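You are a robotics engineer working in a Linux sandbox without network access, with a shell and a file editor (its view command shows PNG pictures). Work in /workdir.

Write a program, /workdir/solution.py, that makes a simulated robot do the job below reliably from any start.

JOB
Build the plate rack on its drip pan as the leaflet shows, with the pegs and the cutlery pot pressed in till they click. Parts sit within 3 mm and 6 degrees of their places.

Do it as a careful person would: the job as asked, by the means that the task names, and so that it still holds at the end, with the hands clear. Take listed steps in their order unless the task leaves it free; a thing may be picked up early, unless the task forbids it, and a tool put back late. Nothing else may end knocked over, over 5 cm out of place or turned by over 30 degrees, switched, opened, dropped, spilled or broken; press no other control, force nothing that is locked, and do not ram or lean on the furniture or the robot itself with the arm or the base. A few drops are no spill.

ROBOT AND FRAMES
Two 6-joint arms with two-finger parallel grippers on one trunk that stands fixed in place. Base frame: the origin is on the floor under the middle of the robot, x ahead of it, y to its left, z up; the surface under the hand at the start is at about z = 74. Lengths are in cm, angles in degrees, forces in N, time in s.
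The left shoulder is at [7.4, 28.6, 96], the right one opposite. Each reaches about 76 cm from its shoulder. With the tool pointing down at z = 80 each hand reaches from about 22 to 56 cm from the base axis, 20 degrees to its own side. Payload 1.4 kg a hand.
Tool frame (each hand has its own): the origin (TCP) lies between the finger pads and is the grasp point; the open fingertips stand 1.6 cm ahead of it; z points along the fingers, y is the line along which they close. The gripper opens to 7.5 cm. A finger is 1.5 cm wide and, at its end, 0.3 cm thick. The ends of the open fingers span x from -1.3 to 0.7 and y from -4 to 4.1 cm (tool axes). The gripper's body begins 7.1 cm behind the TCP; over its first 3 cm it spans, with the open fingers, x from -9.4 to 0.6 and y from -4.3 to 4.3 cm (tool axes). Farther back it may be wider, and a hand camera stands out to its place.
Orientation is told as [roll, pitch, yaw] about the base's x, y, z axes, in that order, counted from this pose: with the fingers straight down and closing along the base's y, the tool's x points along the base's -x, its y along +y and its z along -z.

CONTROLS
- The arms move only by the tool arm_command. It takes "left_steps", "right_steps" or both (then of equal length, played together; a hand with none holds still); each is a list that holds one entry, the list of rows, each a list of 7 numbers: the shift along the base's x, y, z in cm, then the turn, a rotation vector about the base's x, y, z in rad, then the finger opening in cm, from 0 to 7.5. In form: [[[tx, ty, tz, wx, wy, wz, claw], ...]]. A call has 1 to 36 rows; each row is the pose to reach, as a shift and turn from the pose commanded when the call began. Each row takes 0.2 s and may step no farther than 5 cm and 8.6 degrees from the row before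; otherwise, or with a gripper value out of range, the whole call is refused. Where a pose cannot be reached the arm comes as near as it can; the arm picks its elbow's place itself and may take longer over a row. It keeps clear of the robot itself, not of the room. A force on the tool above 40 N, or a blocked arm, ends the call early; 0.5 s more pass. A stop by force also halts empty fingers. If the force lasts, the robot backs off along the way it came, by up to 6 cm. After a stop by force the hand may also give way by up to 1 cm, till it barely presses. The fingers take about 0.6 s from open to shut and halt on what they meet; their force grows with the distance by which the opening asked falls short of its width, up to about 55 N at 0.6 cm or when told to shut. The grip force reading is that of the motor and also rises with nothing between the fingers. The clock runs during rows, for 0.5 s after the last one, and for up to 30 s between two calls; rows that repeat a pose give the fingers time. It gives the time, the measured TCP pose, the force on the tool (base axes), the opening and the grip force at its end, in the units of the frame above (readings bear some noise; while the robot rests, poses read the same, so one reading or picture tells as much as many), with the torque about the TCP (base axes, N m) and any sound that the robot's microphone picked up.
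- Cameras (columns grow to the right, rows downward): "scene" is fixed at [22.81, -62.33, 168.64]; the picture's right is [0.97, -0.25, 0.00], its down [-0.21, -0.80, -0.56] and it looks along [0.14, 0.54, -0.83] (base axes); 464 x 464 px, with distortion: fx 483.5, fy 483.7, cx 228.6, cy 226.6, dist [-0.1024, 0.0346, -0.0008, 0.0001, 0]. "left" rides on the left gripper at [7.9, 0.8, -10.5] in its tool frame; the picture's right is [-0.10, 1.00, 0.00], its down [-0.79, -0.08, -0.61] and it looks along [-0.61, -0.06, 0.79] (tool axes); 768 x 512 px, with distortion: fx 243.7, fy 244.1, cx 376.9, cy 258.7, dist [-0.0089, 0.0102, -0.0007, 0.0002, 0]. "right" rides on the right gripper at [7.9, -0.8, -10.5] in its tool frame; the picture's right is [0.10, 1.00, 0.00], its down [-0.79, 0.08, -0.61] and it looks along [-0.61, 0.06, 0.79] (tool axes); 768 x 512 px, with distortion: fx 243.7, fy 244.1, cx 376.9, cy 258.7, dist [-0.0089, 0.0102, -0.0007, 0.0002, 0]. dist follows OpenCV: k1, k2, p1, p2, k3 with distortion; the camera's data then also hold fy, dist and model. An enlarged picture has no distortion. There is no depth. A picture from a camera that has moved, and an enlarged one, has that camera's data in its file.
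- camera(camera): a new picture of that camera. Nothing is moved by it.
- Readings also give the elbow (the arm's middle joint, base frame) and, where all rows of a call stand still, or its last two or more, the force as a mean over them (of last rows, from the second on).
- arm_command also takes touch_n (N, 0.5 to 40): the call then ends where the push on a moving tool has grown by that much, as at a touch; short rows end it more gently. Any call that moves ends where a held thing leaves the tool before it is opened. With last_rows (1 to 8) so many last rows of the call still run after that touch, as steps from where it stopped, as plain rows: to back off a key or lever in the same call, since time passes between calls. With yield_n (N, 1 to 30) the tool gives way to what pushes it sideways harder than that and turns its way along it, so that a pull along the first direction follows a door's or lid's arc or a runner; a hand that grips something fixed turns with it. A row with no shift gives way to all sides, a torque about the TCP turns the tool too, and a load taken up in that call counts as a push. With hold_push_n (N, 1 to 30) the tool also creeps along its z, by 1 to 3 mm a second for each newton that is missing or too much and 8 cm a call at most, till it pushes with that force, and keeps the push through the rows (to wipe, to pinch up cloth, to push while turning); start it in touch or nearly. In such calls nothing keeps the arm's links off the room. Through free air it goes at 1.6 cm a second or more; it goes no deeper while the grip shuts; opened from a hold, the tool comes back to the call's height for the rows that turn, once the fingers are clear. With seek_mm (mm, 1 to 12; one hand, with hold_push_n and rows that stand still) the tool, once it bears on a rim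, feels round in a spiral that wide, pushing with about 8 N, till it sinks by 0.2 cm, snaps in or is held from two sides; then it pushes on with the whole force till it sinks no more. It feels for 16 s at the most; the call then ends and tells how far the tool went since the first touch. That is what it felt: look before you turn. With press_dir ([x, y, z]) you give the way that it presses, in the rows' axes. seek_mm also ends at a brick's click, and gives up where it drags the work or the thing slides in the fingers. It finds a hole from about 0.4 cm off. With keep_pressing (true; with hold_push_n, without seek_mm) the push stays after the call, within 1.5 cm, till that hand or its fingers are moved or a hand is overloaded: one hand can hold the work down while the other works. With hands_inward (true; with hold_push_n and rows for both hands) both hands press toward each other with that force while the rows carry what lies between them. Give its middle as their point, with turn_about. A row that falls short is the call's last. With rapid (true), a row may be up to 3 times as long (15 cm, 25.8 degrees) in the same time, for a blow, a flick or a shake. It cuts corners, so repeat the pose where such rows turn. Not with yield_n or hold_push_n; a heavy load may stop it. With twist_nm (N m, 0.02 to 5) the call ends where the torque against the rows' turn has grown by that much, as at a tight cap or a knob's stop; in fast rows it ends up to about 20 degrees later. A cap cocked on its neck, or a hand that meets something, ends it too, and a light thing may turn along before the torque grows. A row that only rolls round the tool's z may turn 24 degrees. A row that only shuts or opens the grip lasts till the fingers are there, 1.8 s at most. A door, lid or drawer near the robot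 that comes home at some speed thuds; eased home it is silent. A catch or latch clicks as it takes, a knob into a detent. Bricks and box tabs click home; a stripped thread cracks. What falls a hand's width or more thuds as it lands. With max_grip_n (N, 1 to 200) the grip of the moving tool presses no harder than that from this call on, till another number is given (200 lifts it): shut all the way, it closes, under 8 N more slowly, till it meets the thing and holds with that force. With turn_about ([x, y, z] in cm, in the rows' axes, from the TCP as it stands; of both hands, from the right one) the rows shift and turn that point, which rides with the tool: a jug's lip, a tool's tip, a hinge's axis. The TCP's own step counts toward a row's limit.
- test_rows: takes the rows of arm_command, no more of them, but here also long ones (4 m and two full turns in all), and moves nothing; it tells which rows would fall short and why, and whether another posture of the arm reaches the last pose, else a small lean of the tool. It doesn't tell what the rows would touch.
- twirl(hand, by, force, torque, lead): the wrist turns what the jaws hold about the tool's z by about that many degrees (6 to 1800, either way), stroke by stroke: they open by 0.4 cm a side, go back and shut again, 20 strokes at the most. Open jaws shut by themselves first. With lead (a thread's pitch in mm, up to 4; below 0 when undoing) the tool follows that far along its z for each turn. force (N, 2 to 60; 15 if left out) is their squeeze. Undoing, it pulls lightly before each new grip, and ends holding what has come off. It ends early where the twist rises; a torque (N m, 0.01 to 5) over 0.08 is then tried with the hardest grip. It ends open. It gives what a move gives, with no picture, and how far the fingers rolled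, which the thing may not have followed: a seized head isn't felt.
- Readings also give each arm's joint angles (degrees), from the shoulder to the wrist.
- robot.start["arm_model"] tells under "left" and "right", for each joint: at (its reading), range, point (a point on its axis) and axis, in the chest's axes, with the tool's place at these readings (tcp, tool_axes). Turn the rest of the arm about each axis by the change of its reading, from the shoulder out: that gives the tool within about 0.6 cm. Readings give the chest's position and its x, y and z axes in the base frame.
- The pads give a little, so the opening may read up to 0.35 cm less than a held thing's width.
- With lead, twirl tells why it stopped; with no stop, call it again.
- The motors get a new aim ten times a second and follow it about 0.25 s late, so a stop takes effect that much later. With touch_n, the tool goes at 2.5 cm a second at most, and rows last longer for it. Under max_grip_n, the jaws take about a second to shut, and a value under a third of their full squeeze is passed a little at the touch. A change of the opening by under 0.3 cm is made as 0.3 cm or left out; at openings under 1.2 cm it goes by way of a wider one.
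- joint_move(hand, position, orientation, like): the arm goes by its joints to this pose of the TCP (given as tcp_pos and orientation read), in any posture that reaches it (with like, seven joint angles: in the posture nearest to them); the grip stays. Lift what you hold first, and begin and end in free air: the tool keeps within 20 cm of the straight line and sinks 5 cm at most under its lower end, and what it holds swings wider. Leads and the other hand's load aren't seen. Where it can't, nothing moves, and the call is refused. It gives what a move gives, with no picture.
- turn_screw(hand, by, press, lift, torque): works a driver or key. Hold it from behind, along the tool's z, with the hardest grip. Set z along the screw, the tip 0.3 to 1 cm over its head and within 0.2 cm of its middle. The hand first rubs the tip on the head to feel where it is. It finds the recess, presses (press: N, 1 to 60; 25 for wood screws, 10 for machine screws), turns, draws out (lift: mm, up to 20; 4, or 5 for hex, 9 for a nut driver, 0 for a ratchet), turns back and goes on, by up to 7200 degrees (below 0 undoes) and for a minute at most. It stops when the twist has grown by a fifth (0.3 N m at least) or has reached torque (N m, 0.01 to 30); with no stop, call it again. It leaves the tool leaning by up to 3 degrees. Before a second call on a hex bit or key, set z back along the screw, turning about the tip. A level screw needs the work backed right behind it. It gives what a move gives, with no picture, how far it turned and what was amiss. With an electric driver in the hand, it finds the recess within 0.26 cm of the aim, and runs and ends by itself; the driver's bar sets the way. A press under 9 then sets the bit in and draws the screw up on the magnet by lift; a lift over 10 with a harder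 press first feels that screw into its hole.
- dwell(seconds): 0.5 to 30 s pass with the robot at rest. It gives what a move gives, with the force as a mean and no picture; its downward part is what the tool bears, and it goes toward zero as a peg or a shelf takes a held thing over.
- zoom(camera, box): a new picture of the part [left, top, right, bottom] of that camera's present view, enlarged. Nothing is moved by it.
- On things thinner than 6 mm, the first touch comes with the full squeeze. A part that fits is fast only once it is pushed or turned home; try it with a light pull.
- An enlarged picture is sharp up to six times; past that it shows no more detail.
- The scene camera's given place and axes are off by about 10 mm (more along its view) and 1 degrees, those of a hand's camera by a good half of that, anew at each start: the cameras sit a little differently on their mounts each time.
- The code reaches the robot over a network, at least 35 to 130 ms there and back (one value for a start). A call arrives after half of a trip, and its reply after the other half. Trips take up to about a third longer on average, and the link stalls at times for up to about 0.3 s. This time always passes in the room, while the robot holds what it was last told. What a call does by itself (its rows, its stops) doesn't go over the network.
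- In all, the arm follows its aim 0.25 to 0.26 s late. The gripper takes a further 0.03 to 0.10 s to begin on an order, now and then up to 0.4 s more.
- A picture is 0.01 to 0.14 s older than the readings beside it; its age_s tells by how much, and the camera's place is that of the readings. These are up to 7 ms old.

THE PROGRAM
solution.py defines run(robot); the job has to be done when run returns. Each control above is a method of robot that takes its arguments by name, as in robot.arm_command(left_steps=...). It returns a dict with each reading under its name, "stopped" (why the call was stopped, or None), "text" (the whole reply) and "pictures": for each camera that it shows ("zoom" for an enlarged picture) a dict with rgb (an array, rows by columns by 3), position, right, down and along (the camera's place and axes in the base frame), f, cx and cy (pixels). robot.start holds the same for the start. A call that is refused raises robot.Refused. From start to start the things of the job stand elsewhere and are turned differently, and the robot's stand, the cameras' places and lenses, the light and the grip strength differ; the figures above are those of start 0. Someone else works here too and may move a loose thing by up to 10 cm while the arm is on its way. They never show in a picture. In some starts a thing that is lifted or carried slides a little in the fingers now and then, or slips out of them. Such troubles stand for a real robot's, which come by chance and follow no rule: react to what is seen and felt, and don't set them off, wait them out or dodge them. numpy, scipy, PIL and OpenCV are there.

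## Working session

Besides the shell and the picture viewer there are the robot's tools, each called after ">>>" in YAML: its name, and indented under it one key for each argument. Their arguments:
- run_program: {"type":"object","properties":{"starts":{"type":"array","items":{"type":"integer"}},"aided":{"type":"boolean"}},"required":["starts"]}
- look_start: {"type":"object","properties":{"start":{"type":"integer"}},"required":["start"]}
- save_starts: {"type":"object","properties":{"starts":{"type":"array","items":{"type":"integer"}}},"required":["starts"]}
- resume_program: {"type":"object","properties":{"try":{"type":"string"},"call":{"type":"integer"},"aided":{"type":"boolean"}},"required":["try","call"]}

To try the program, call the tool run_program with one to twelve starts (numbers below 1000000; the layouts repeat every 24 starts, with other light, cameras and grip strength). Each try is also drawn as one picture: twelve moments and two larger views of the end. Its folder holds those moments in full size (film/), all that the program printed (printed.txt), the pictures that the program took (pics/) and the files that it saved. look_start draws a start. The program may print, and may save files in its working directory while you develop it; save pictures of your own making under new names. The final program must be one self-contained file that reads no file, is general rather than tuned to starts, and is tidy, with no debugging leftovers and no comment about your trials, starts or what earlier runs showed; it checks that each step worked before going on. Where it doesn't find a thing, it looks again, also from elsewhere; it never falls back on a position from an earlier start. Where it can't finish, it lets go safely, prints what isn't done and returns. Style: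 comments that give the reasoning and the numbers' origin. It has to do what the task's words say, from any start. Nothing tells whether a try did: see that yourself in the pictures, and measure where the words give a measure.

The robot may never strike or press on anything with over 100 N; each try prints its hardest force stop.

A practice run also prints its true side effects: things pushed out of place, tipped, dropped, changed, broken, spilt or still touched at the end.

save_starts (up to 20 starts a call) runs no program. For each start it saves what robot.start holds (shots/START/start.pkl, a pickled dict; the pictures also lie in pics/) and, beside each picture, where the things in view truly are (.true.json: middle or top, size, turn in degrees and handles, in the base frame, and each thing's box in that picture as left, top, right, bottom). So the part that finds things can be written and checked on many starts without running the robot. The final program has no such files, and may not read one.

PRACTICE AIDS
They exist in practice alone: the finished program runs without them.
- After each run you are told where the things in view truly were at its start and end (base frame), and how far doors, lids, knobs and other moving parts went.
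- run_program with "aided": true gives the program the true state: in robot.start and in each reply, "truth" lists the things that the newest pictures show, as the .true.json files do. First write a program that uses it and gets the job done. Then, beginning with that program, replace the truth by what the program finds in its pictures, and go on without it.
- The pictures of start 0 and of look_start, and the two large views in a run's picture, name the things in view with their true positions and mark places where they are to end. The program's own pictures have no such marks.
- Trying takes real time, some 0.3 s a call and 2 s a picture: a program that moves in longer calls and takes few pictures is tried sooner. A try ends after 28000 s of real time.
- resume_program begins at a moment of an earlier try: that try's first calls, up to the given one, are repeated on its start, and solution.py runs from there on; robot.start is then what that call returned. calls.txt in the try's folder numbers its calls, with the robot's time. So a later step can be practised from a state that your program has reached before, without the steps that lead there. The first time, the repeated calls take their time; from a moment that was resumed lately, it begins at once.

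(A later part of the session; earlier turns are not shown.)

```bash
cd /workdir && cat src/e_world.py src/f_arm.py src/g_plan.py
```

```text
# ---------------------------------------------------------------------------------------------
# What is known: one Kalman filter over both arms' errors and the poses of all things
# ---------------------------------------------------------------------------------------------

FIT_FLOOR = spread(0.02, 0.06)   # what no single fit can be surer than, the shapes being approximate
GATE = 30                        # chi-square of six numbers that chance passes once in 25,000 times
ENOUGH = 0.33                    # share of an outline that meets edges; wrong places give about 0.2
CLEAR = 0.7                      # a share that no other place will better


class Thing:
    """A part or a fixture. `frame` is in the base frame, or in the tool's while an arm holds it."""

    def __init__(self, kind, frame=None):
        self.kind, self.shape, self.frame = kind, SHAPES[kind], frame
        self.holder, self.slot, self.last_fit, self.riders = None, None, None, []

    def amend(self, step):
        self.frame = nudged(self.frame, step)

    @property
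    def pose(self):
        return self.holder.tool @ self.frame if self.holder else self.frame


class World:
    def __init__(self):
        self.cov, self.members = np.zeros((0, 0)), []

    @property
    def things(self):
        return [member for member in self.members if isinstance(member, Thing)]

    def enter(self, member, cov):
        member.slot = np.arange(len(self.cov), len(self.cov) + len(cov))
        self.cov = block_diag(self.cov, cov)
        self.members.append(member)
        return member

    def forget(self, thing):
        self.members.remove(thing)
        self.cov = np.delete(np.delete(self.cov, thing.slot, 0), thing.slot, 1)
        for member in self.members:
            member.slot = member.slot - 6 * (member.slot > thing.slot[0])
        thing.frame, thing.holder = thing.pose, None

    def state(self):
        return self.cov.copy(), [(member, dict(vars(member))) for member in self.members]

    def revert(self, state):
        self.cov, self.members = state[0].copy(), [member for member, _ in state[1]]
        for member, values in state[1]:
            vars(member).update(values)

    def wide(self, slot, matrix):
        """A matrix that acts on one member's numbers, widened to act on all."""
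        out = np.zeros((len(matrix), len(self.cov)))
        out[:, slot] = matrix
        return out

    def remap(self, slot, matrix, added=0):
        """The errors in `slot` become matrix @ (all errors), plus new ones of covariance `added`."""
        rows = matrix @ self.cov
        self.cov[slot], self.cov[:, slot] = rows, rows.T
        self.cov[np.ix_(slot, slot)] = rows @ matrix.T + added

    def loosen(self, things, cov):
        """The things may have moved together; cov is in the axes of the first and about its origin."""
        first = things[0].frame
        lever = sum(self.wide(thing.slot, (carried(thing.frame[:3, 3] - first[:3, 3]) @ in_axes(first)).T)
                    for thing in things)
        self.cov += lever.T @ cov @ lever

    def learn(self, matrix, prior, step, cov):
        """Take in that matrix @ errors, of covariance `prior` so far, is `step` with covariance `cov`."""
        gain = np.linalg.solve(prior, matrix @ self.cov).T
        self.cov -= gain @ (prior - cov) @ gain.T
        self.cov = (self.cov + self.cov.T) / 2
        change = gain @ step
        for member in self.members:
            member.amend(change[member.slot])

    def assume(self, thing, frame, cov, base=None):
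        """Take in that the thing lies at `frame`, which may ride on a base, give or take cov in its axes."""
        matrix = self.wide(thing.slot, np.eye(6))
        if base:
            matrix -= self.wide(base.slot, carried(frame[:3, 3] - base.frame[:3, 3]))
        prior = matrix @ self.cov @ matrix.T + in_axes(frame) @ cov @ in_axes(frame).T
        self.learn(matrix, prior, gap(frame, thing.frame), 0)

    def spawn(self, thing, base, local, cov):
        """Enter a thing that sits at `local` in the frame of a base, give or take cov."""
        thing.frame = base.frame @ local
        self.enter(thing, cov)
        self.remap(thing.slot, self.wide(base.slot, carried(thing.frame[:3, 3] - base.frame[:3, 3])), cov)
        return thing

    def hand_over(self, thing, arm):
        """From now on the thing rides with this arm's tool, or with none."""
        hand, at = arm or thing.holder, thing.pose
        ride = self.wide(hand.slot, carried(at[:3, 3] - hand.tool[:3, 3]) @ hand.tool_slopes())
        own = self.wide(thing.slot, np.eye(6))
        self.remap(thing.slot, in_axes(hand.tool).T @ (own - ride) if arm else in_axes(hand.tool) @ own + ride)
        thing.holder, thing.frame = arm, inv(hand.tool) @ at if arm else at

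    def outline(self, view, thing):
        """A function from a pose of the thing to those of its rows that nothing known hides."""
        eye, shape = view.eye[:3, 3], thing.shape
        others = [(other.shape, inv(other.pose)) for other in self.members if other not in (thing, view.arm)]

        def visible(frame):
            rows = shape.outline(apply(inv(frame), eye))
            local = apply(inv(view.eye) @ frame, rows[:, :3])
            rows = rows[view.shows(view.pixels(local)) & (local[:, 2] > 3) & (norm(local) < 65)]
            for solid, back in [(shape, inv(frame))] + others:
                rows = rows[~solid.hides(apply(back @ frame, rows[:, :3]), apply(back, eye))]
            return rows
        return visible

    def apparent(self, thing, arm, at):
        """How the errors make a thing at this pose seem to step in the arm's camera."""
        matrix = -self.wide(arm.slot, carried(at[:3, 3] - arm.eye[:3, 3]) @ arm.mount_slopes())
        if thing is None or thing.holder is arm:
            return matrix + (self.wide(thing.slot, in_axes(arm.tool)) if thing else 0)
        return (matrix + self.wide(thing.slot, np.eye(6))
                - self.wide(arm.slot, carried(at[:3, 3] - arm.tool[:3, 3]) @ arm.tool_slopes()))

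    def see_fingers(self, view):
        """The fingers tell how the camera sits on its mount."""
        arm = view.arm
        rows, matrix = finger_outline(arm.width), self.apparent(None, arm, arm.tool)
        prior = matrix @ self.cov @ matrix.T + spread(0.05, 0.5)
        fit = view.fit(lambda frame: rows, arm.tool, prior)
        if fit.support > 0.6:
            self.learn(matrix, prior, fit.step, fit.cov)
        return fit.support > 0.6

    def see(self, thing, view, astray=None):
        """Fit a thing in the view and learn from it. `astray` is the covariance, in the thing's axes,
        of a move that it may have made unseen; that is only believed if it fits clearly better."""
        view.eye, at = view.arm.eye, thing.pose
        matrix, outline = self.apparent(thing, view.arm, at), self.outline(view, thing)
        prior = matrix @ self.cov @ matrix.T + FIT_FLOOR
        fit = view.fit(outline, at, prior)
        if fit and astray is not None and min(fit.support, fit.marks) < CLEAR:
            wider = prior + in_axes(at) @ astray @ in_axes(at).T
            other = view.fit(outline, at, wider)
            if other and other.score > 1.15 * fit.score and min(other.support, other.marks) > ENOUGH:
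                self.loosen([thing, *thing.riders], astray)
                fit, prior = other, wider
        thing.last_fit = fit
        if not fit or min(fit.support, fit.marks) < ENOUGH or fit.step @ np.linalg.solve(prior, fit.step) > GATE:
            return False
        # A long step is taken along slopes that only hold for short ones, so less is learnt from it.
        bent = spread(0.04 * norm(fit.step[:3]), 0.04 * math.degrees(norm(fit.step[3:])))
        self.learn(matrix, prior + bent, fit.step, fit.cov + 2 * bent)
        return True

    def reverse_if_better(self, thing, view, reversal):
        """Swap the ends of a thing that was just seen if its marks show clearly better that way."""
        frame, loose = thing.frame @ reversal, spread(0.25, 1)
        fit = view.fit(self.outline(view, thing), frame, loose)
        better = fit and fit.marks > thing.last_fit.marks + 0.08 and fit.support > thing.last_fit.support - 0.03
        if better:
            self.remap(thing.slot, self.wide(thing.slot, carried(frame[:3, 3] - thing.frame[:3, 3])), loose)
            thing.frame = nudged(frame, fit.step)
        return better


# ---------------------------------------------------------------------------------------------
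# One arm: its errors, its moves and its camera
# ---------------------------------------------------------------------------------------------

# The true pose differs from the read one by: joint offsets; a wobble of the joints that changes
# as they move; sag under weight; a step of the arm's base; and a step of the camera's mount.
# The priors are the task's figures, shared out as fits to pictures of the kit share them out.
OFFSETS, WOBBLE, SAG, BASE, MOUNT = slice(0, 6), slice(6, 12), slice(12, 19), slice(19, 25), slice(25, 31)
WOBBLE_COV = np.diag(np.radians([0.08, 0.1, 0.1, 0.15, 0.15, 0.15]) ** 2)
ARM_PRIOR = block_diag(np.diag(np.radians([0.8, 0.8, 0.8, 1.8, 2.2, 2.8]) ** 2), WOBBLE_COV,
                       np.diag(np.radians([0.1, 0.15, 0.4, 0.8, 0.2, 0.2, 0.2]) ** 2),
                       spread(0.5, (0.8, 1.0, 0)), spread(0.6, 0.6))
FULL_OPEN = 7.5
# The joints are springs: N m per rad that they trail their aim, from the readings under a push.
STIFFNESS = np.degrees([2.0, 6.2, 7.0, 0.23, 0.18, 0.1])
# Parts of the camera's picture to enlarge. They leave out most of the black gripper, which
# would make the camera overexpose the rest.
WIDE, CLOSE = [84, 0, 684, 400], [168, 0, 600, 288]


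class Failed(Exception):
    """A step did not work out; the job looks again and tries anew."""


class Missing(Failed):
    def __init__(self, things):
        super().__init__("the " + " and the ".join(thing.kind for thing in things) + " did not show where expected")
        self.things = things


class Arm:
    def __init__(self, robot, side, world):
        self.robot, self.side, self.world = robot, side, world
        self.linkage = Linkage(robot.start["arm_model"][side], np.array(robot.start["chest position"]))
        self.errors, self.slot, self.q = np.zeros(len(ARM_PRIOR)), None, None
        self.load = np.zeros(6)  # N m on the joints from what the hand pushes on
        world.enter(self, ARM_PRIOR)
        self.take(robot.start)
        self.given_mount, self.opening, self.aim, self.clicks = None, FULL_OPEN, self.read, 0

    # -- From readings to true poses and back

    def sag_slopes(self, q):
        """Joint turns per sag number: four joints flex with their load, three lie on one side of their play."""
        torque = (self.linkage.weight_torques(q) + self.load)[..., None] * np.eye(6)
        return np.concatenate([torque[..., 1:5], np.tanh(torque[..., 3:] / 0.1)], -1)

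    def joint_errors(self, q):
        return self.errors[OFFSETS] + self.errors[WOBBLE] + self.sag_slopes(q) @ self.errors[SAG]

    def amend(self, step):
        self.errors = self.errors + step
        self.stance = nudged(pose(self.linkage.base), self.errors[BASE]) @ pose(-self.linkage.base)
        self.true_q = self.q + self.joint_errors(self.q)
        self.tool = self.stance @ self.linkage.chain(self.true_q)[0]

    @property
    def mount(self):
        return nudged(self.given_mount, self.errors[MOUNT])

    @property
    def eye(self):
        return self.tool @ self.mount

    @property
    def pose(self):
        return self.tool

    @property
    def shape(self):
        return Balls(hand_balls(self.width))

    def tool_slopes(self):
        jacobian, out = self.linkage.jacobian(self.true_q), np.zeros((6, len(self.errors)))
        out[:, OFFSETS] = out[:, WOBBLE] = jacobian
        out[:, SAG], out[:, BASE] = jacobian @ self.sag_slopes(self.q), carried(self.tool[:3, 3] - self.linkage.base)
        return out

    def mount_slopes(self):
        out = np.zeros((6, len(self.errors)))
        out[:, MOUNT] = in_axes(self.tool)
        return out

    def joints_for(self, tools):
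        """The joint readings at which the tool truly has these poses."""
        q = self.linkage.joints(inv(self.stance) @ tools)
        return q - self.joint_errors(q - self.errors[OFFSETS])

    def tools_at(self, q):
        return self.stance @ self.linkage.chain(q + self.joint_errors(q))[0]

    def unsettle(self, keep, size=1.0):
        """Part of the wobble is drawn anew, `size` times as wide as in free air."""
        slot = self.slot[WOBBLE]
        self.world.remap(slot, self.world.wide(slot, keep * np.eye(6)), (1 - keep ** 2) * size ** 2 * WOBBLE_COV)
        step = np.zeros(len(self.errors))
        step[WOBBLE] = (keep - 1) * self.errors[WOBBLE]
        self.amend(step)

    def take(self, reply):
        orientation = Rotation.from_euler("xyz", reply[self.side + "_orientation"], degrees=True).as_matrix()
        self.read = pose(reply[self.side + "_tcp_pos"], orientation @ FINGERS_DOWN)
        self.width = reply[self.side + "_grip_width"]
        self.force = np.array(reply.get(self.side + "_mean force") or reply[self.side + "_ft_force"], float)
        before, self.q = self.q, self.linkage.joints(self.read)
        # The wobble is mostly new after the joints have turned by 20 degrees.
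        self.unsettle(1.0 if before is None else 0.93 * math.exp(-norm(self.q - before) / 0.35))

    # -- Moves

    def send(self, steps, opening=None, **options):
        """Play steps from the commanded pose."""
        self.opening = float(np.clip(self.opening if opening is None else opening, 0, FULL_OPEN))
        rows = [[*map(float, step), self.opening] for step in steps]
        reply = self.robot.arm_command(**{self.side + "_steps": [rows]}, **options)
        self.take(reply)
        self.aim = nudged(self.aim, steps[-1])
        self.clicks += any("heard" in line and ("snap" in line or "click" in line) for line in reply["text"].splitlines())
        if reply["stopped"]:
            raise Failed(f"the {self.side} arm stopped: {reply['stopped']}")

    def follow(self, legs, pace=3.5):
        """Go along legs of joint readings at up to `pace` cm a row. The arm lags a quarter of a
        second and would cut corners, so each leg starts and ends slowly."""
        poses = []
        for leg in legs:
            tools = self.linkage.chain(leg)[0]
            steps = np.array([gap(b, a) for a, b in zip(tools, tools[1:])])
            run = np.r_[0, np.cumsum(np.maximum(norm(steps[:, :3]) / pace, norm(steps[:, 3:]) / 0.125))]
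            speeds = np.minimum(1, np.arange(1, math.ceil(run[-1]) + 3) * 0.4)
            at = np.cumsum(np.minimum(speeds, speeds[::-1]))
            poses.extend(self.linkage.chain(np.array([np.interp(at * run[-1] / at[-1], run, q) for q in leg.T]).T)[0])
        start = self.read
        for first in range(0, len(poses), 36):
            self.send([gap(tool, start) for tool in poses[first:first + 36]])
            start = poses[first:first + 36][-1]

    def line(self, tool, pace=2.0):
        """Move the tool straight to a true pose."""
        step = gap(tool, self.tool)
        leg = self.joints_for(np.array([nudged(self.tool, step * part) for part in np.linspace(0, 1, 12)]))
        if self.linkage.slack(leg[-1]) < 0.5:
            raise Failed(f"the {self.side} arm is at the end of its reach")
        self.follow([leg], pace)

    def creep(self, step):
        """A short step, slowly, and a rest."""
        count = 2 + int(max(norm(step[:3]) / 0.5, norm(step[3:]) / 0.05))
        self.send([step * part for part in [*np.linspace(0, 1, count + 1)[1:], 1]])

    def settle(self, tool, points, within, tries=3):
        """Bring the given points (tool frame) to within so many cm of their places. Friction leaves
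        the joints short of their aim, so the aim is shifted by what is still missing."""
        for _ in range(tries):
            if norm(apply(tool, points) - apply(self.tool, points)).max() < within:
                return
            self.creep(gap(self.linkage.chain(self.joints_for(tool))[0], self.read))

    def push(self, tool, force, through):
        """Move the aim to where the springs of the joints hold the tool at its true pose against an
        upward force on the line through a point. The aim must have been read off in free air."""
        _, points, axes = self.linkage.chain(self.q)
        self.load = (np.cross(through - points, force * UP) * axes).sum(-1) / 100
        self.creep(gap(self.linkage.chain(self.joints_for(tool) - self.load / STIFFNESS)[0], self.aim))

    def grip(self, opening, **options):
        self.send([np.zeros(6)], opening, **options)

    # -- The camera

    def picture(self, box):
        picture = next(iter(self.robot.zoom(camera=self.side, box=box)["pictures"].values()))
        if self.given_mount is None:
            self.given_mount = inv(self.read) @ camera_pose(picture)
        self.q = self.linkage.joints(camera_pose(picture) @ inv(self.given_mount))  # finer than the readings
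        self.amend(0)
        view = View(picture, self.eye)
        view.arm, view.q = self, self.q
        return view


# ---------------------------------------------------------------------------------------------
# Keeping clear
# ---------------------------------------------------------------------------------------------

FAR = 4.0         # cm of clearance beyond which more makes no difference
LINK = 4.0        # radius of the wrist's motors and the forearm
CRUISE = 8.0      # cm over the table: above anything that may lie there unnoticed


def link_points(linkage, tools):
    """For each tool pose, points in the wrist's motors and the forearm."""
    _, joint, axis = linkage.chain(linkage.joints(tools))
    return np.stack([joint[:, 4] + 7 * axis[:, 4], joint[:, 3], 0.8 * joint[:, 3] + 0.2 * joint[:, 2]], 1)


def arm_solid(arm, tool, opening):
    """An arm as something for the other one to keep clear of, with the pose of that solid."""
    links = apply(inv(tool), link_points(arm.linkage, tool[None])[0])
    return Balls(np.r_[hand_balls(opening), np.c_[links, [LINK] * len(links)]]), tool


def riding(tools, balls):
    """The middles of balls that ride with the tool, for each tool pose."""
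    return balls[:, :3] @ np.swapaxes(tools[..., :3, :3], -1, -2) + tools[..., None, :3, 3]


class Room:
    """A snapshot of what there is to run into: the table, and solids with their poses."""

    def __init__(self, solids):
        self.solids = [(solid, inv(frame)) for solid, frame in solids]

    def distance(self, points):
        flat = points.reshape(-1, 3)
        out = flat[:, 2] - TABLE_Z
        for solid, back in self.solids:
            local = apply(back, flat)
            near = np.flatnonzero(((local > solid.low - FAR - LINK) & (local < solid.high + FAR + LINK)).all(1))
            out[near] = np.minimum(out[near], solid.distance(local[near]))
        return out.reshape(points.shape[:-1])

    def clearance(self, arm, tools, balls):
        """For each tool pose: how near the balls or the arm's links come to anything."""
        links = self.distance(link_points(arm.linkage, tools)).min(1) - LINK
        return np.minimum(np.minimum(FAR, links), (self.distance(riding(tools, balls)) - balls[:, 3]).min(1))

    def route(self, arm, goal, balls):
        """Legs of joint readings from where the arm is to the goal: the shortest way, over a few
        poses above and inward of both ends, that gains clearance and height as it leaves the ends."""
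        def heights(tools):
            return (riding(tools, balls)[..., 2] - balls[:, 3]).min(1) - TABLE_Z

        ends = np.array([arm.tool, goal])
        vias = [ends]
        for end in [*ends, nudged(arm.tool, gap(goal, arm.tool) / 2)]:
            inward = unit((arm.linkage.base - end[:3, 3]) * [1, 1, 0])
            vias.append([pose(up * UP + back * inward) @ end for up in (2, 4, 8, 13, 19) for back in (0, 3, 7, 14)])
        vias.append([tool_pose(arm.linkage.base + yawed(way) @ [32, 0, 6], way, 25) for way in (-50, -25, 0, 25, 50)])
        tools = np.concatenate(vias)
        q, free = arm.joints_for(tools), self.clearance(arm, tools, balls)
        usable = (arm.linkage.slack(q) > 2) & (free > min(2.0, free[:2].min()) - 0.15)
        usable[:2] = True
        q, tools = q[usable], tools[usable]
        cost = cdist(tools[:, :3, 3], tools[:, :3, 3]) + 12 * cdist(q, q) + 6
        checked = {}
        while True:
            lengths, before = dijkstra(cost, indices=0, return_predecessors=True)
            hops, node = [], 1
            while node:
                hops, node = [(before[node], node)] + hops, before[node]
            for a, b in hops:
                if (a, b) not in checked:
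                    leg = np.linspace(q[a], q[b], int(cost[a, b] / 1.5))
                    along = arm.tools_at(leg)
                    away, clear = cdist(along[:, :3, 3], ends[:, :3, 3]), self.clearance(arm, along, balls)
                    lack = max((np.minimum(2.0, (free[:2] + 0.25 * away).min(1)) - clear).max(),
                               0.2 * (np.minimum(CRUISE, (heights(ends) + 0.5 * away).min(1)) - heights(along)).max())
                    checked[a, b] = leg, clear.min() > min(0.5, free[:2].min() - 0.3)
                    # A way that lacks some of the margin is a last resort, and one that touches is none.
                    if lack > 0.15 or not checked[a, b][1]:
                        cost[a, b] += 300 * lack + (0 if checked[a, b][1] else 1e5)
                        break
            else:
                if not all(checked[hop][1] for hop in hops):
                    raise Failed(f"the {arm.side} arm finds no free way")
                return [checked[hop][0] for hop in hops]
```

```bash
cd /workdir && cat src/h_grasp.py src/i_find.py
```

```text
# ---------------------------------------------------------------------------------------------
# Ways to hold the parts, and to pass them from hand to hand
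# ---------------------------------------------------------------------------------------------

LIFT, BACK = 3.0, 7.0  # cm that a part rises to come free, and that the empty hand comes from along its fingers
HAND_OVER = 3.0        # what passing a part costs, in the units of the other costs


class Handling:
    """How a kind of part is held: the least and the most that the fingers span on it, how much
    wider they open, the turns about its z that leave it looking the same, and the grasps. Each
    grasp is the tool's pose in the part's frame, with a cost for carrying and one for fitting."""

    def __init__(self, widths, spare, spins, grasps):
        self.widths, self.opening = widths, min(FULL_OPEN, max(widths) + spare)
        self.spins = np.array([pose(rotation=yawed(spin)) for spin in spins])
        self.grasps, self.carrying, self.fitting = (np.array(column) for column in zip(*grasps))

    def fills(self, width):
        """Whether the fingers may be holding such a part; the pads give by up to 0.35 cm."""
        return min(self.widths) - 0.5 < width < max(self.widths) + 0.3

    def fits(self, grasp):
        """Whether the fingers come from far enough above the part to fit it."""
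        return grasp[2, 2] < -0.3


def bar_grasps(reach):
    """Across the bar, with the fingertips' lowest corner 5 mm above its underside."""
    return [(tool_pose([x, 0, 0.5 + 1.6 * math.cos(tilt) + 0.6 * abs(math.sin(tilt))], heading, lean),
             0.02 * abs(lean - 10) + 0.012 * x * x, 0.01 * abs(lean - 10) + 0.05 * abs(x))
            for heading in (0, 180) for x in np.linspace(-reach, reach, 9) for lean in (-25, -12, 0, 10, 20, 30, 40, 48)
            for tilt in [math.radians(lean)]]


def pin_grasps():
    """A foot that lies across the way of the arm, and too far off for a steep hand, by its middle pin."""
    return [(tool_pose([0, 0, FOOT[2] + 0.5], heading, lean) @ pose((-0.3, 0, -1.2)), 2.0 + 0.02 * lean, 1.0)
            for heading in (50, 70, 90, 110, 130) for lean in (25, 35, 45)]


def upright_grasps(heights, leans):
    """From above. At a lean of 11 degrees the softest joint, the wrist's pitch, stands right over the push."""
    return [(tool_pose([0, 0, z], 0, lean), 0.15 * k, 0.02 * abs(lean - 15) + 0.0006 * (lean - 15) ** 2)
            for k, z in enumerate(heights) for lean in leans]


def side_grasps(heights, radius):
    """For a part that lies, with the fingertips 2.5 mm above what it lies on or higher. They don't
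    serve to press it home, so the other hand has to take it over."""
    return [(pose([0, 0, z], turn([0, side * math.pi / 2, 0]))
             @ tool_pose([0, 0, max(0, 0.25 - radius + 1.6 * math.cos(tilt) + 0.6 * abs(math.sin(tilt)))], 0, lean),
             0.3 + 0.02 * abs(lean - 10), np.inf)
            for z in heights for side in (-1, 1) for lean in (-15, 0, 15, 30, 42) for tilt in [math.radians(lean)]]


ROUND = range(0, 360, 10)
LEANS = (-12, 0, 15, 25, 33, 40, 46, 52, 57, 62)
HANDLING = {
    "foot": Handling([2 * PIN_RADIUS, FOOT[1]], 1.8, (0, 180), bar_grasps(8) + pin_grasps()),
    "plain rail": Handling([RAIL[1]], 1.8, (0, 180), bar_grasps(12)),
    "green rail": Handling([RAIL[1]], 1.8, (0,), bar_grasps(12)),
    "long peg": Handling([2 * PEG_RADIUS], 1.9, ROUND, upright_grasps((7.5, 9.2), LEANS) + side_grasps((2, 5, 9), PEG_RADIUS)),
    "short peg": Handling([2 * PEG_RADIUS, 2 * CAP_RADIUS], 1.7, ROUND,
                          upright_grasps([PEG_HEIGHT["short peg"] - CAP_HEIGHT / 2], LEANS) + side_grasps((1.2, 5.8), PEG_RADIUS)),
    "pot": Handling([2 * POT_RADIUS], 1.7, ROUND, upright_grasps((6.6, 7.6), LEANS[:7]) + side_grasps((2.2, 4, 6.5), POT_RADIUS)),
}


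def backed(tools, distance):
    return tools @ pose(-distance * UP)


def strain(arm, tools, margin=1.0):
    """A cost for nearness to the joints' limits and for a bent wrist; inf where out of reach."""
    q = arm.joints_for(tools)
    slack = arm.linkage.slack(q)
    return np.where(slack > 4 * margin, 6 / np.maximum(slack, 3) + 0.3 * norm(q[..., 4:]), np.inf)


def tightness(clearance):
    return np.where(clearance > 0.2, 0.3 / np.maximum(clearance, 0.2), np.inf)


def stances(arm, room, kind, frame, grasps, margin=1.0):
    """For each grasp of a part that rests at this pose: the cost of its best spin, and that spin.
    Plans keep the full margins, so that a grasp that turns out a little off still serves."""
    how = HANDLING[kind]
    tools = frame @ how.spins @ grasps[:, None]
    passed = np.array([tools, raised(tools, LIFT / 2), raised(tools, LIFT), backed(tools, BACK / 2), backed(tools, BACK)])
    # The fingers must point down and close about level.
    cost, within = np.full(tools.shape[:2], np.inf), (tools[..., 2, 2] < -0.3) & (abs(tools[..., 2, 1]) < 0.4)
    cost[within] = strain(arm, passed[:, within], margin).max(0) + 3 * abs(tools[within][:, 2, 1])
    within = np.isfinite(cost)
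    if within.any():
        free = room.clearance(arm, passed[:, within].reshape(-1, 4, 4), hand_balls(how.opening))
        cost[within] += tightness(free.reshape(len(passed), -1).min(0) + 0.6 * (1 - margin))
    return cost.min(1), how.spins[cost.argmin(1)]


def meeting_poses(arm):
    """Tool poses high over the middle of the table, in which an arm can offer a part."""
    side = math.copysign(1, arm.linkage.base[1])
    tools = np.array([tool_pose([x, 4 * side, z], -side * heading, lean) @ pose(rotation=yawed(roll))
                      for x, z in ((31, 100), (38, 102)) for heading in (20, 55, 90) for lean in (15, 40, 65, 90)
                      for roll in (-90, -45, 0, 45, 90)])
    cost = np.maximum(strain(arm, tools), strain(arm, backed(tools, BACK)))
    return tools[cost < 1.2], cost[cost < 1.2]


def takeovers(giver, taker, kind, grasp):
    """The giver holds a part by this grasp. For each meeting pose, and each grasp and spin of the
    taker: the cost of taking it over there. Also returns the meeting poses."""
    how = HANDLING[kind]
    theirs, (meetings, cost) = how.spins @ how.grasps[:, None], meeting_poses(giver)
    hand, free = hand_balls(how.opening), np.full(theirs.shape[:2], FAR)
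    hand = np.r_[hand, hand_balls(min(how.widths))[hand[:, 2] > -4]]
    for mine, other in ((0, 0), (0, 2), (2, 0), (0, BACK), (BACK, 0)):
        points = riding(inv(backed(grasp, mine)) @ backed(theirs[free > 0.5], other), hand)
        free[free > 0.5] = np.minimum(free[free > 0.5], (Balls(hand).distance(points.reshape(-1, 3)).reshape(-1, len(hand)) - hand[:, 3]).min(1))
    tools = (meetings @ inv(grasp))[:, None] @ theirs[free > 0.5]
    out = np.full((len(meetings), *free.shape), np.inf)
    out[:, free > 0.5] = (np.maximum(strain(taker, tools), strain(taker, backed(tools, BACK))) + cost[:, None]
                          + 2 * tightness(free[free > 0.5] - 0.29) + HAND_OVER)
    return out + how.carrying[:, None], meetings


# ---------------------------------------------------------------------------------------------
# Finding a thing whose place is unknown
# ---------------------------------------------------------------------------------------------

TABLE_LOW, TABLE_HIGH = np.array([8, -70]), np.array([82, 86])  # all that the arms can get at
PLAN_LEVEL, PLAN_SCALE = TABLE_Z + 1.8, 8  # plans are drawn for the height of a rail, at 8 pixels a cm
ON_SOMETHING = TABLE_Z + 0.4               # midway between the table and a board
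CONVINCING = 0.40                          # things rate 0.55 to 0.8 where they are, and under 0.4 elsewhere


class Look:
    """What a kind of thing is sought by: its resting pose and how unsure that is (in its own axes),
    the outline that shows from above at one height, and the turns that this outline cannot tell."""

    def __init__(self, rest, cov, rows, turns=(0,), sweep=180, least=0.3):
        self.rest, self.cov, self.rows, self.turns, self.sweep, self.least = rest, cov, rows, turns, sweep, least


def top_rows(kind, z):
    rows = SHAPES[kind].outline(np.array([0, 0, 1000.0]))
    return rows[(abs(rows[:, 2] - z) < 0.01) & (abs(rows[:, 5]) < 0.1)]


def lying(radius, length):
    """A round part on its side, with its axis along x."""
    return pose((-length / 2, 0, ON_SOMETHING + radius), turn([0, math.pi / 2, 0]))


def peg_look(length):
    rows = [stroke([(0, side * PEG_RADIUS, 0), (0, side * PEG_RADIUS, length)], (0, side, 0)) for side in (-1, 1)]
    rows += [stroke([(0, -0.5, z), (0, 0.5, z)], (0, 0, z), spacing=0.2) for z in (-0.6, length)]
    return Look(lying(PEG_RADIUS, length), spread((1.5, 0.5, 0.8), (3, 6, 0.1)), np.vstack(rows), (0, 180))


FLAT = spread((0.6, 0.6, 0.02), (0.02, 0.02, 2))
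LOOKS = {
    "pan": Look(pose(TABLE_Z * UP), FLAT, top_rows("pan", PAN_RIM)),
    "stand": Look(pose(TABLE_Z * UP), FLAT, top_rows("stand", BOARD[2]), sweep=360),
    "foot": Look(pose(ON_SOMETHING * UP), spread(0.5, (10, 2, 2)), top_rows("foot", FOOT[2])),
    "plain rail": Look(pose(ON_SOMETHING * UP), spread(0.5, (6, 2, 2)), top_rows("plain rail", RAIL[2])),
    "green rail": Look(pose(ON_SOMETHING * UP), spread(0.5, (6, 2, 2)), top_rows("plain rail", RAIL[2]), (0, 180)),
    "pot": Look(lying(POT_RADIUS, POT_HEIGHT), spread((0.4, 0.8, 0.8), (12, 3, 0.1)), None, range(0, 360, 20), least=0.07),
    **{kind: peg_look(height) for kind, height in PEG_HEIGHT.items()},
}


def plan_of(view, things):
    """The view as from a camera in the same place that looks straight down, so that a flat outline
    looks alike wherever it lies. The known things are masked, except the flat ones that others lie on."""
    foot = view.eye[:2, 3]
    low, high = np.maximum(TABLE_LOW, foot.round() - 48), np.minimum(TABLE_HIGH, foot.round() + 48)
    x, y = np.meshgrid(np.arange(low[0], high[0], 1 / PLAN_SCALE), np.arange(high[1], low[1], -1 / PLAN_SCALE))
    pixels = view.project(np.dstack([x, y, 0 * x + PLAN_LEVEL]))
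    plan = View({"rgb": view.sample(pixels, view.rgb), "f": PLAN_SCALE * (view.eye[2, 3] - PLAN_LEVEL),
                 "cx": PLAN_SCALE * (foot[0] - low[0]), "cy": PLAN_SCALE * (high[1] - foot[1])},
                pose(view.eye[:3, 3], np.diag([1, -1, -1])))
    plan.faint, plan.covered = view.faint, np.uint8(~view.shows(pixels))
    corners = np.array(list(itertools.product((-1, 1), repeat=3)))
    for thing in things:
        for middle, half in zip(thing.shape.middles, thing.shape.halves):
            points = apply(thing.pose, middle + corners * (half + 0.15))
            if half[2] > 0.5 and points[:, 2].max() < view.eye[2, 3] - 3:
                cv2.fillConvexPoly(plan.covered, cv2.convexHull(plan.project(points).astype(np.int32)), 1)
    return plan


def outline_scores(look, plan, yaws):
    """How well the outline meets edges, for each yaw and every fourth pixel. What is masked gets
    the score of plain clutter, so that a thing is neither lost nor made up there."""
    maps, pad, clutter = plan.edge_maps(4), 25 * PLAN_SCALE // 2, 0.25
    height, width = maps.shape[1:]
    maps = np.pad(np.where(plan.covered[::2, ::2], np.float32(clutter), maps), ((0, 0), (pad, pad), (pad, pad)),
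                  constant_values=clutter)
    rows = look.rows[::len(look.rows) // 110 + 1]
    scores = np.zeros((len(yaws), height // 2, width // 2), np.float32)
    for score, yaw in zip(scores, yaws):
        at, normal, _, _ = plan.lay_out(rows, pose((*plan.eye[:2, 3], 0), yawed(yaw)) @ look.rest)
        for layer, (x, y) in zip(edge_bins(normal), np.round((at - plan.centre) / 2).astype(int).clip(-pad, pad) + pad):
            score += maps[layer, y:y + height:2, x:x + width:2]
    return scores / len(rows)


def dot_scores(plan):
    """How thickly small dark dots lie, for every fourth pixel: the pot is known by its holes."""
    light = cv2.GaussianBlur(plan.lab[..., 0], (0, 0), 0.7)
    xx, yy, xy = (cv2.Sobel(light, -1, *order, scale=0.25) for order in ((2, 0), (0, 2), (1, 1)))
    hollow = np.maximum(0, (xx + yy) / 2 - np.hypot((xx - yy) / 2, xy)) ** 2 * (plan.covered == 0)
    return cv2.GaussianBlur(hollow / (hollow + 4), (0, 0), 1.5 * PLAN_SCALE)[None, ::4, ::4]


def sightings(look, plan, count):
    """The best few spots in the plan, as scores and poses on the floor."""
    yaws = np.arange(0, look.sweep, 3.0)
    scores = dot_scores(plan) if look.rows is None else outline_scores(look, plan, yaws)
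    level = apply(look.rest, (0, 0, 0) if look.rows is None else look.rows[0, :3])[2]
    peaks = np.argwhere(scores == ndimage.maximum_filter(scores, (7, 5, 5), mode="wrap"))
    return [(scores[k, y, x], pose((*plan.on_level((4 * x + 0.5, 4 * y + 0.5), level)[:2], 0), yawed(yaws[k])))
            for k, y, x in peaks[np.argsort(-scores[tuple(peaks.T)])[:count]]]


def replay(views):
    """Each view in turn, while its arm is thought of as being where it took it."""
    for view in views:
        arm, now = view.arm, view.arm.q
        arm.q = view.q
        arm.unsettle(0)
        view.eye = arm.eye
        yield view
        arm.q = now
        arm.unsettle(0)


def is_green(thing, view):
    """By the hue of its top: bare wood has 70 to 100 degrees in Lab, the green rail about 175."""
    pixels = view.project(apply(thing.frame, np.linspace((-13, 0.9, RAIL[2]), (13, 0.9, RAIL[2]), 40)))
    shown = view.shows(pixels)
    return shown.any() and yaw_of(np.median(view.sample(pixels[:, None], view.lab)[shown, 0, 1:], 0) @ yawed(45)[:2, :2]) % 360 > 90


def rating(world, thing, views):
    """Fit the thing in the first view and, if it shows there, in the rest. Tells how well its
    outline and its marks meet edges; a thing of which little shows rates lower."""
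    if not all([world.see(thing, view) for view in replay(views[:1])]):
        return 0
    if "rail" in thing.kind and is_green(thing, views[0]) != ("green" in thing.kind):
        return 0
    fits = [thing.last_fit]
    for view in replay(views[1:]):
        world.see(thing, view)
        fits += [thing.last_fit] if thing.last_fit else []
    others = Room([(other.shape, other.pose) for other in world.things if other is not thing])
    if others.distance(apply(thing.frame, 0.6 * thing.shape.middles[:1]))[0] < -0.1:
        return 0
    met, marked = np.concatenate([fit.met for fit in fits]), np.concatenate([fit.marked for fit in fits])
    marked = marked if marked.any() else ~marked
    return math.sqrt(met.sum() / (len(met) + 30) * met[marked].sum() / (marked.sum() + 10))


def candidates(world, look, views):
    """Distinct spots, the likeliest first, each with the view that showed it and the three nearest others."""
    seen = [(score, spot, view) for view in replay(views) for score, spot in sightings(look, plan_of(view, world.things), 5)]
    taken = []
    for score, spot, view in sorted(seen, key=lambda sighting: -sighting[0]):
        if score > look.least and sum(norm(spot[:2, 3] - other[:2, 3]) < 2.5 and abs(spot[:2, 0] @ other[:2, 1]) < 0.12 for other in taken) < 2:
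            taken.append(spot)
            middle = spot[:3, 3] + PLAN_LEVEL * UP
            others = [other for other in views if other is not view and other.shows(other.project(middle), 20)]
            yield spot, [view] + sorted(others, key=lambda other: norm(other.eye[:3, 3] - middle))[:3]


def find(world, thing, views, report=None):
    """Enter the thing where the views show its kind best; tells whether they do show it."""
    look, before, best = LOOKS[thing.kind], world.state(), (CONVINCING, None, views)
    for count, (spot, order) in enumerate(itertools.islice(candidates(world, look, views), 12), 1):
        for yaw in look.turns:
            thing.frame = frame = spot @ pose(rotation=yawed(yaw)) @ look.rest
            world.enter(thing, in_axes(frame) @ look.cov @ in_axes(frame).T + spread((0.5, 0.5, 0), 0))
            value = rating(world, thing, order)
            if report is not None:
                report.append((value, thing.frame))
            if value > best[0]:
                best = (value, world.state(), order)
            world.revert(before)
        if best[1] and count * len(look.turns) >= 6:
            break
    world.revert(best[1] or before)
    for view in replay([view for view in views if view not in best[2]]):
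        world.see(thing, view)
    return best[1] is not None
```

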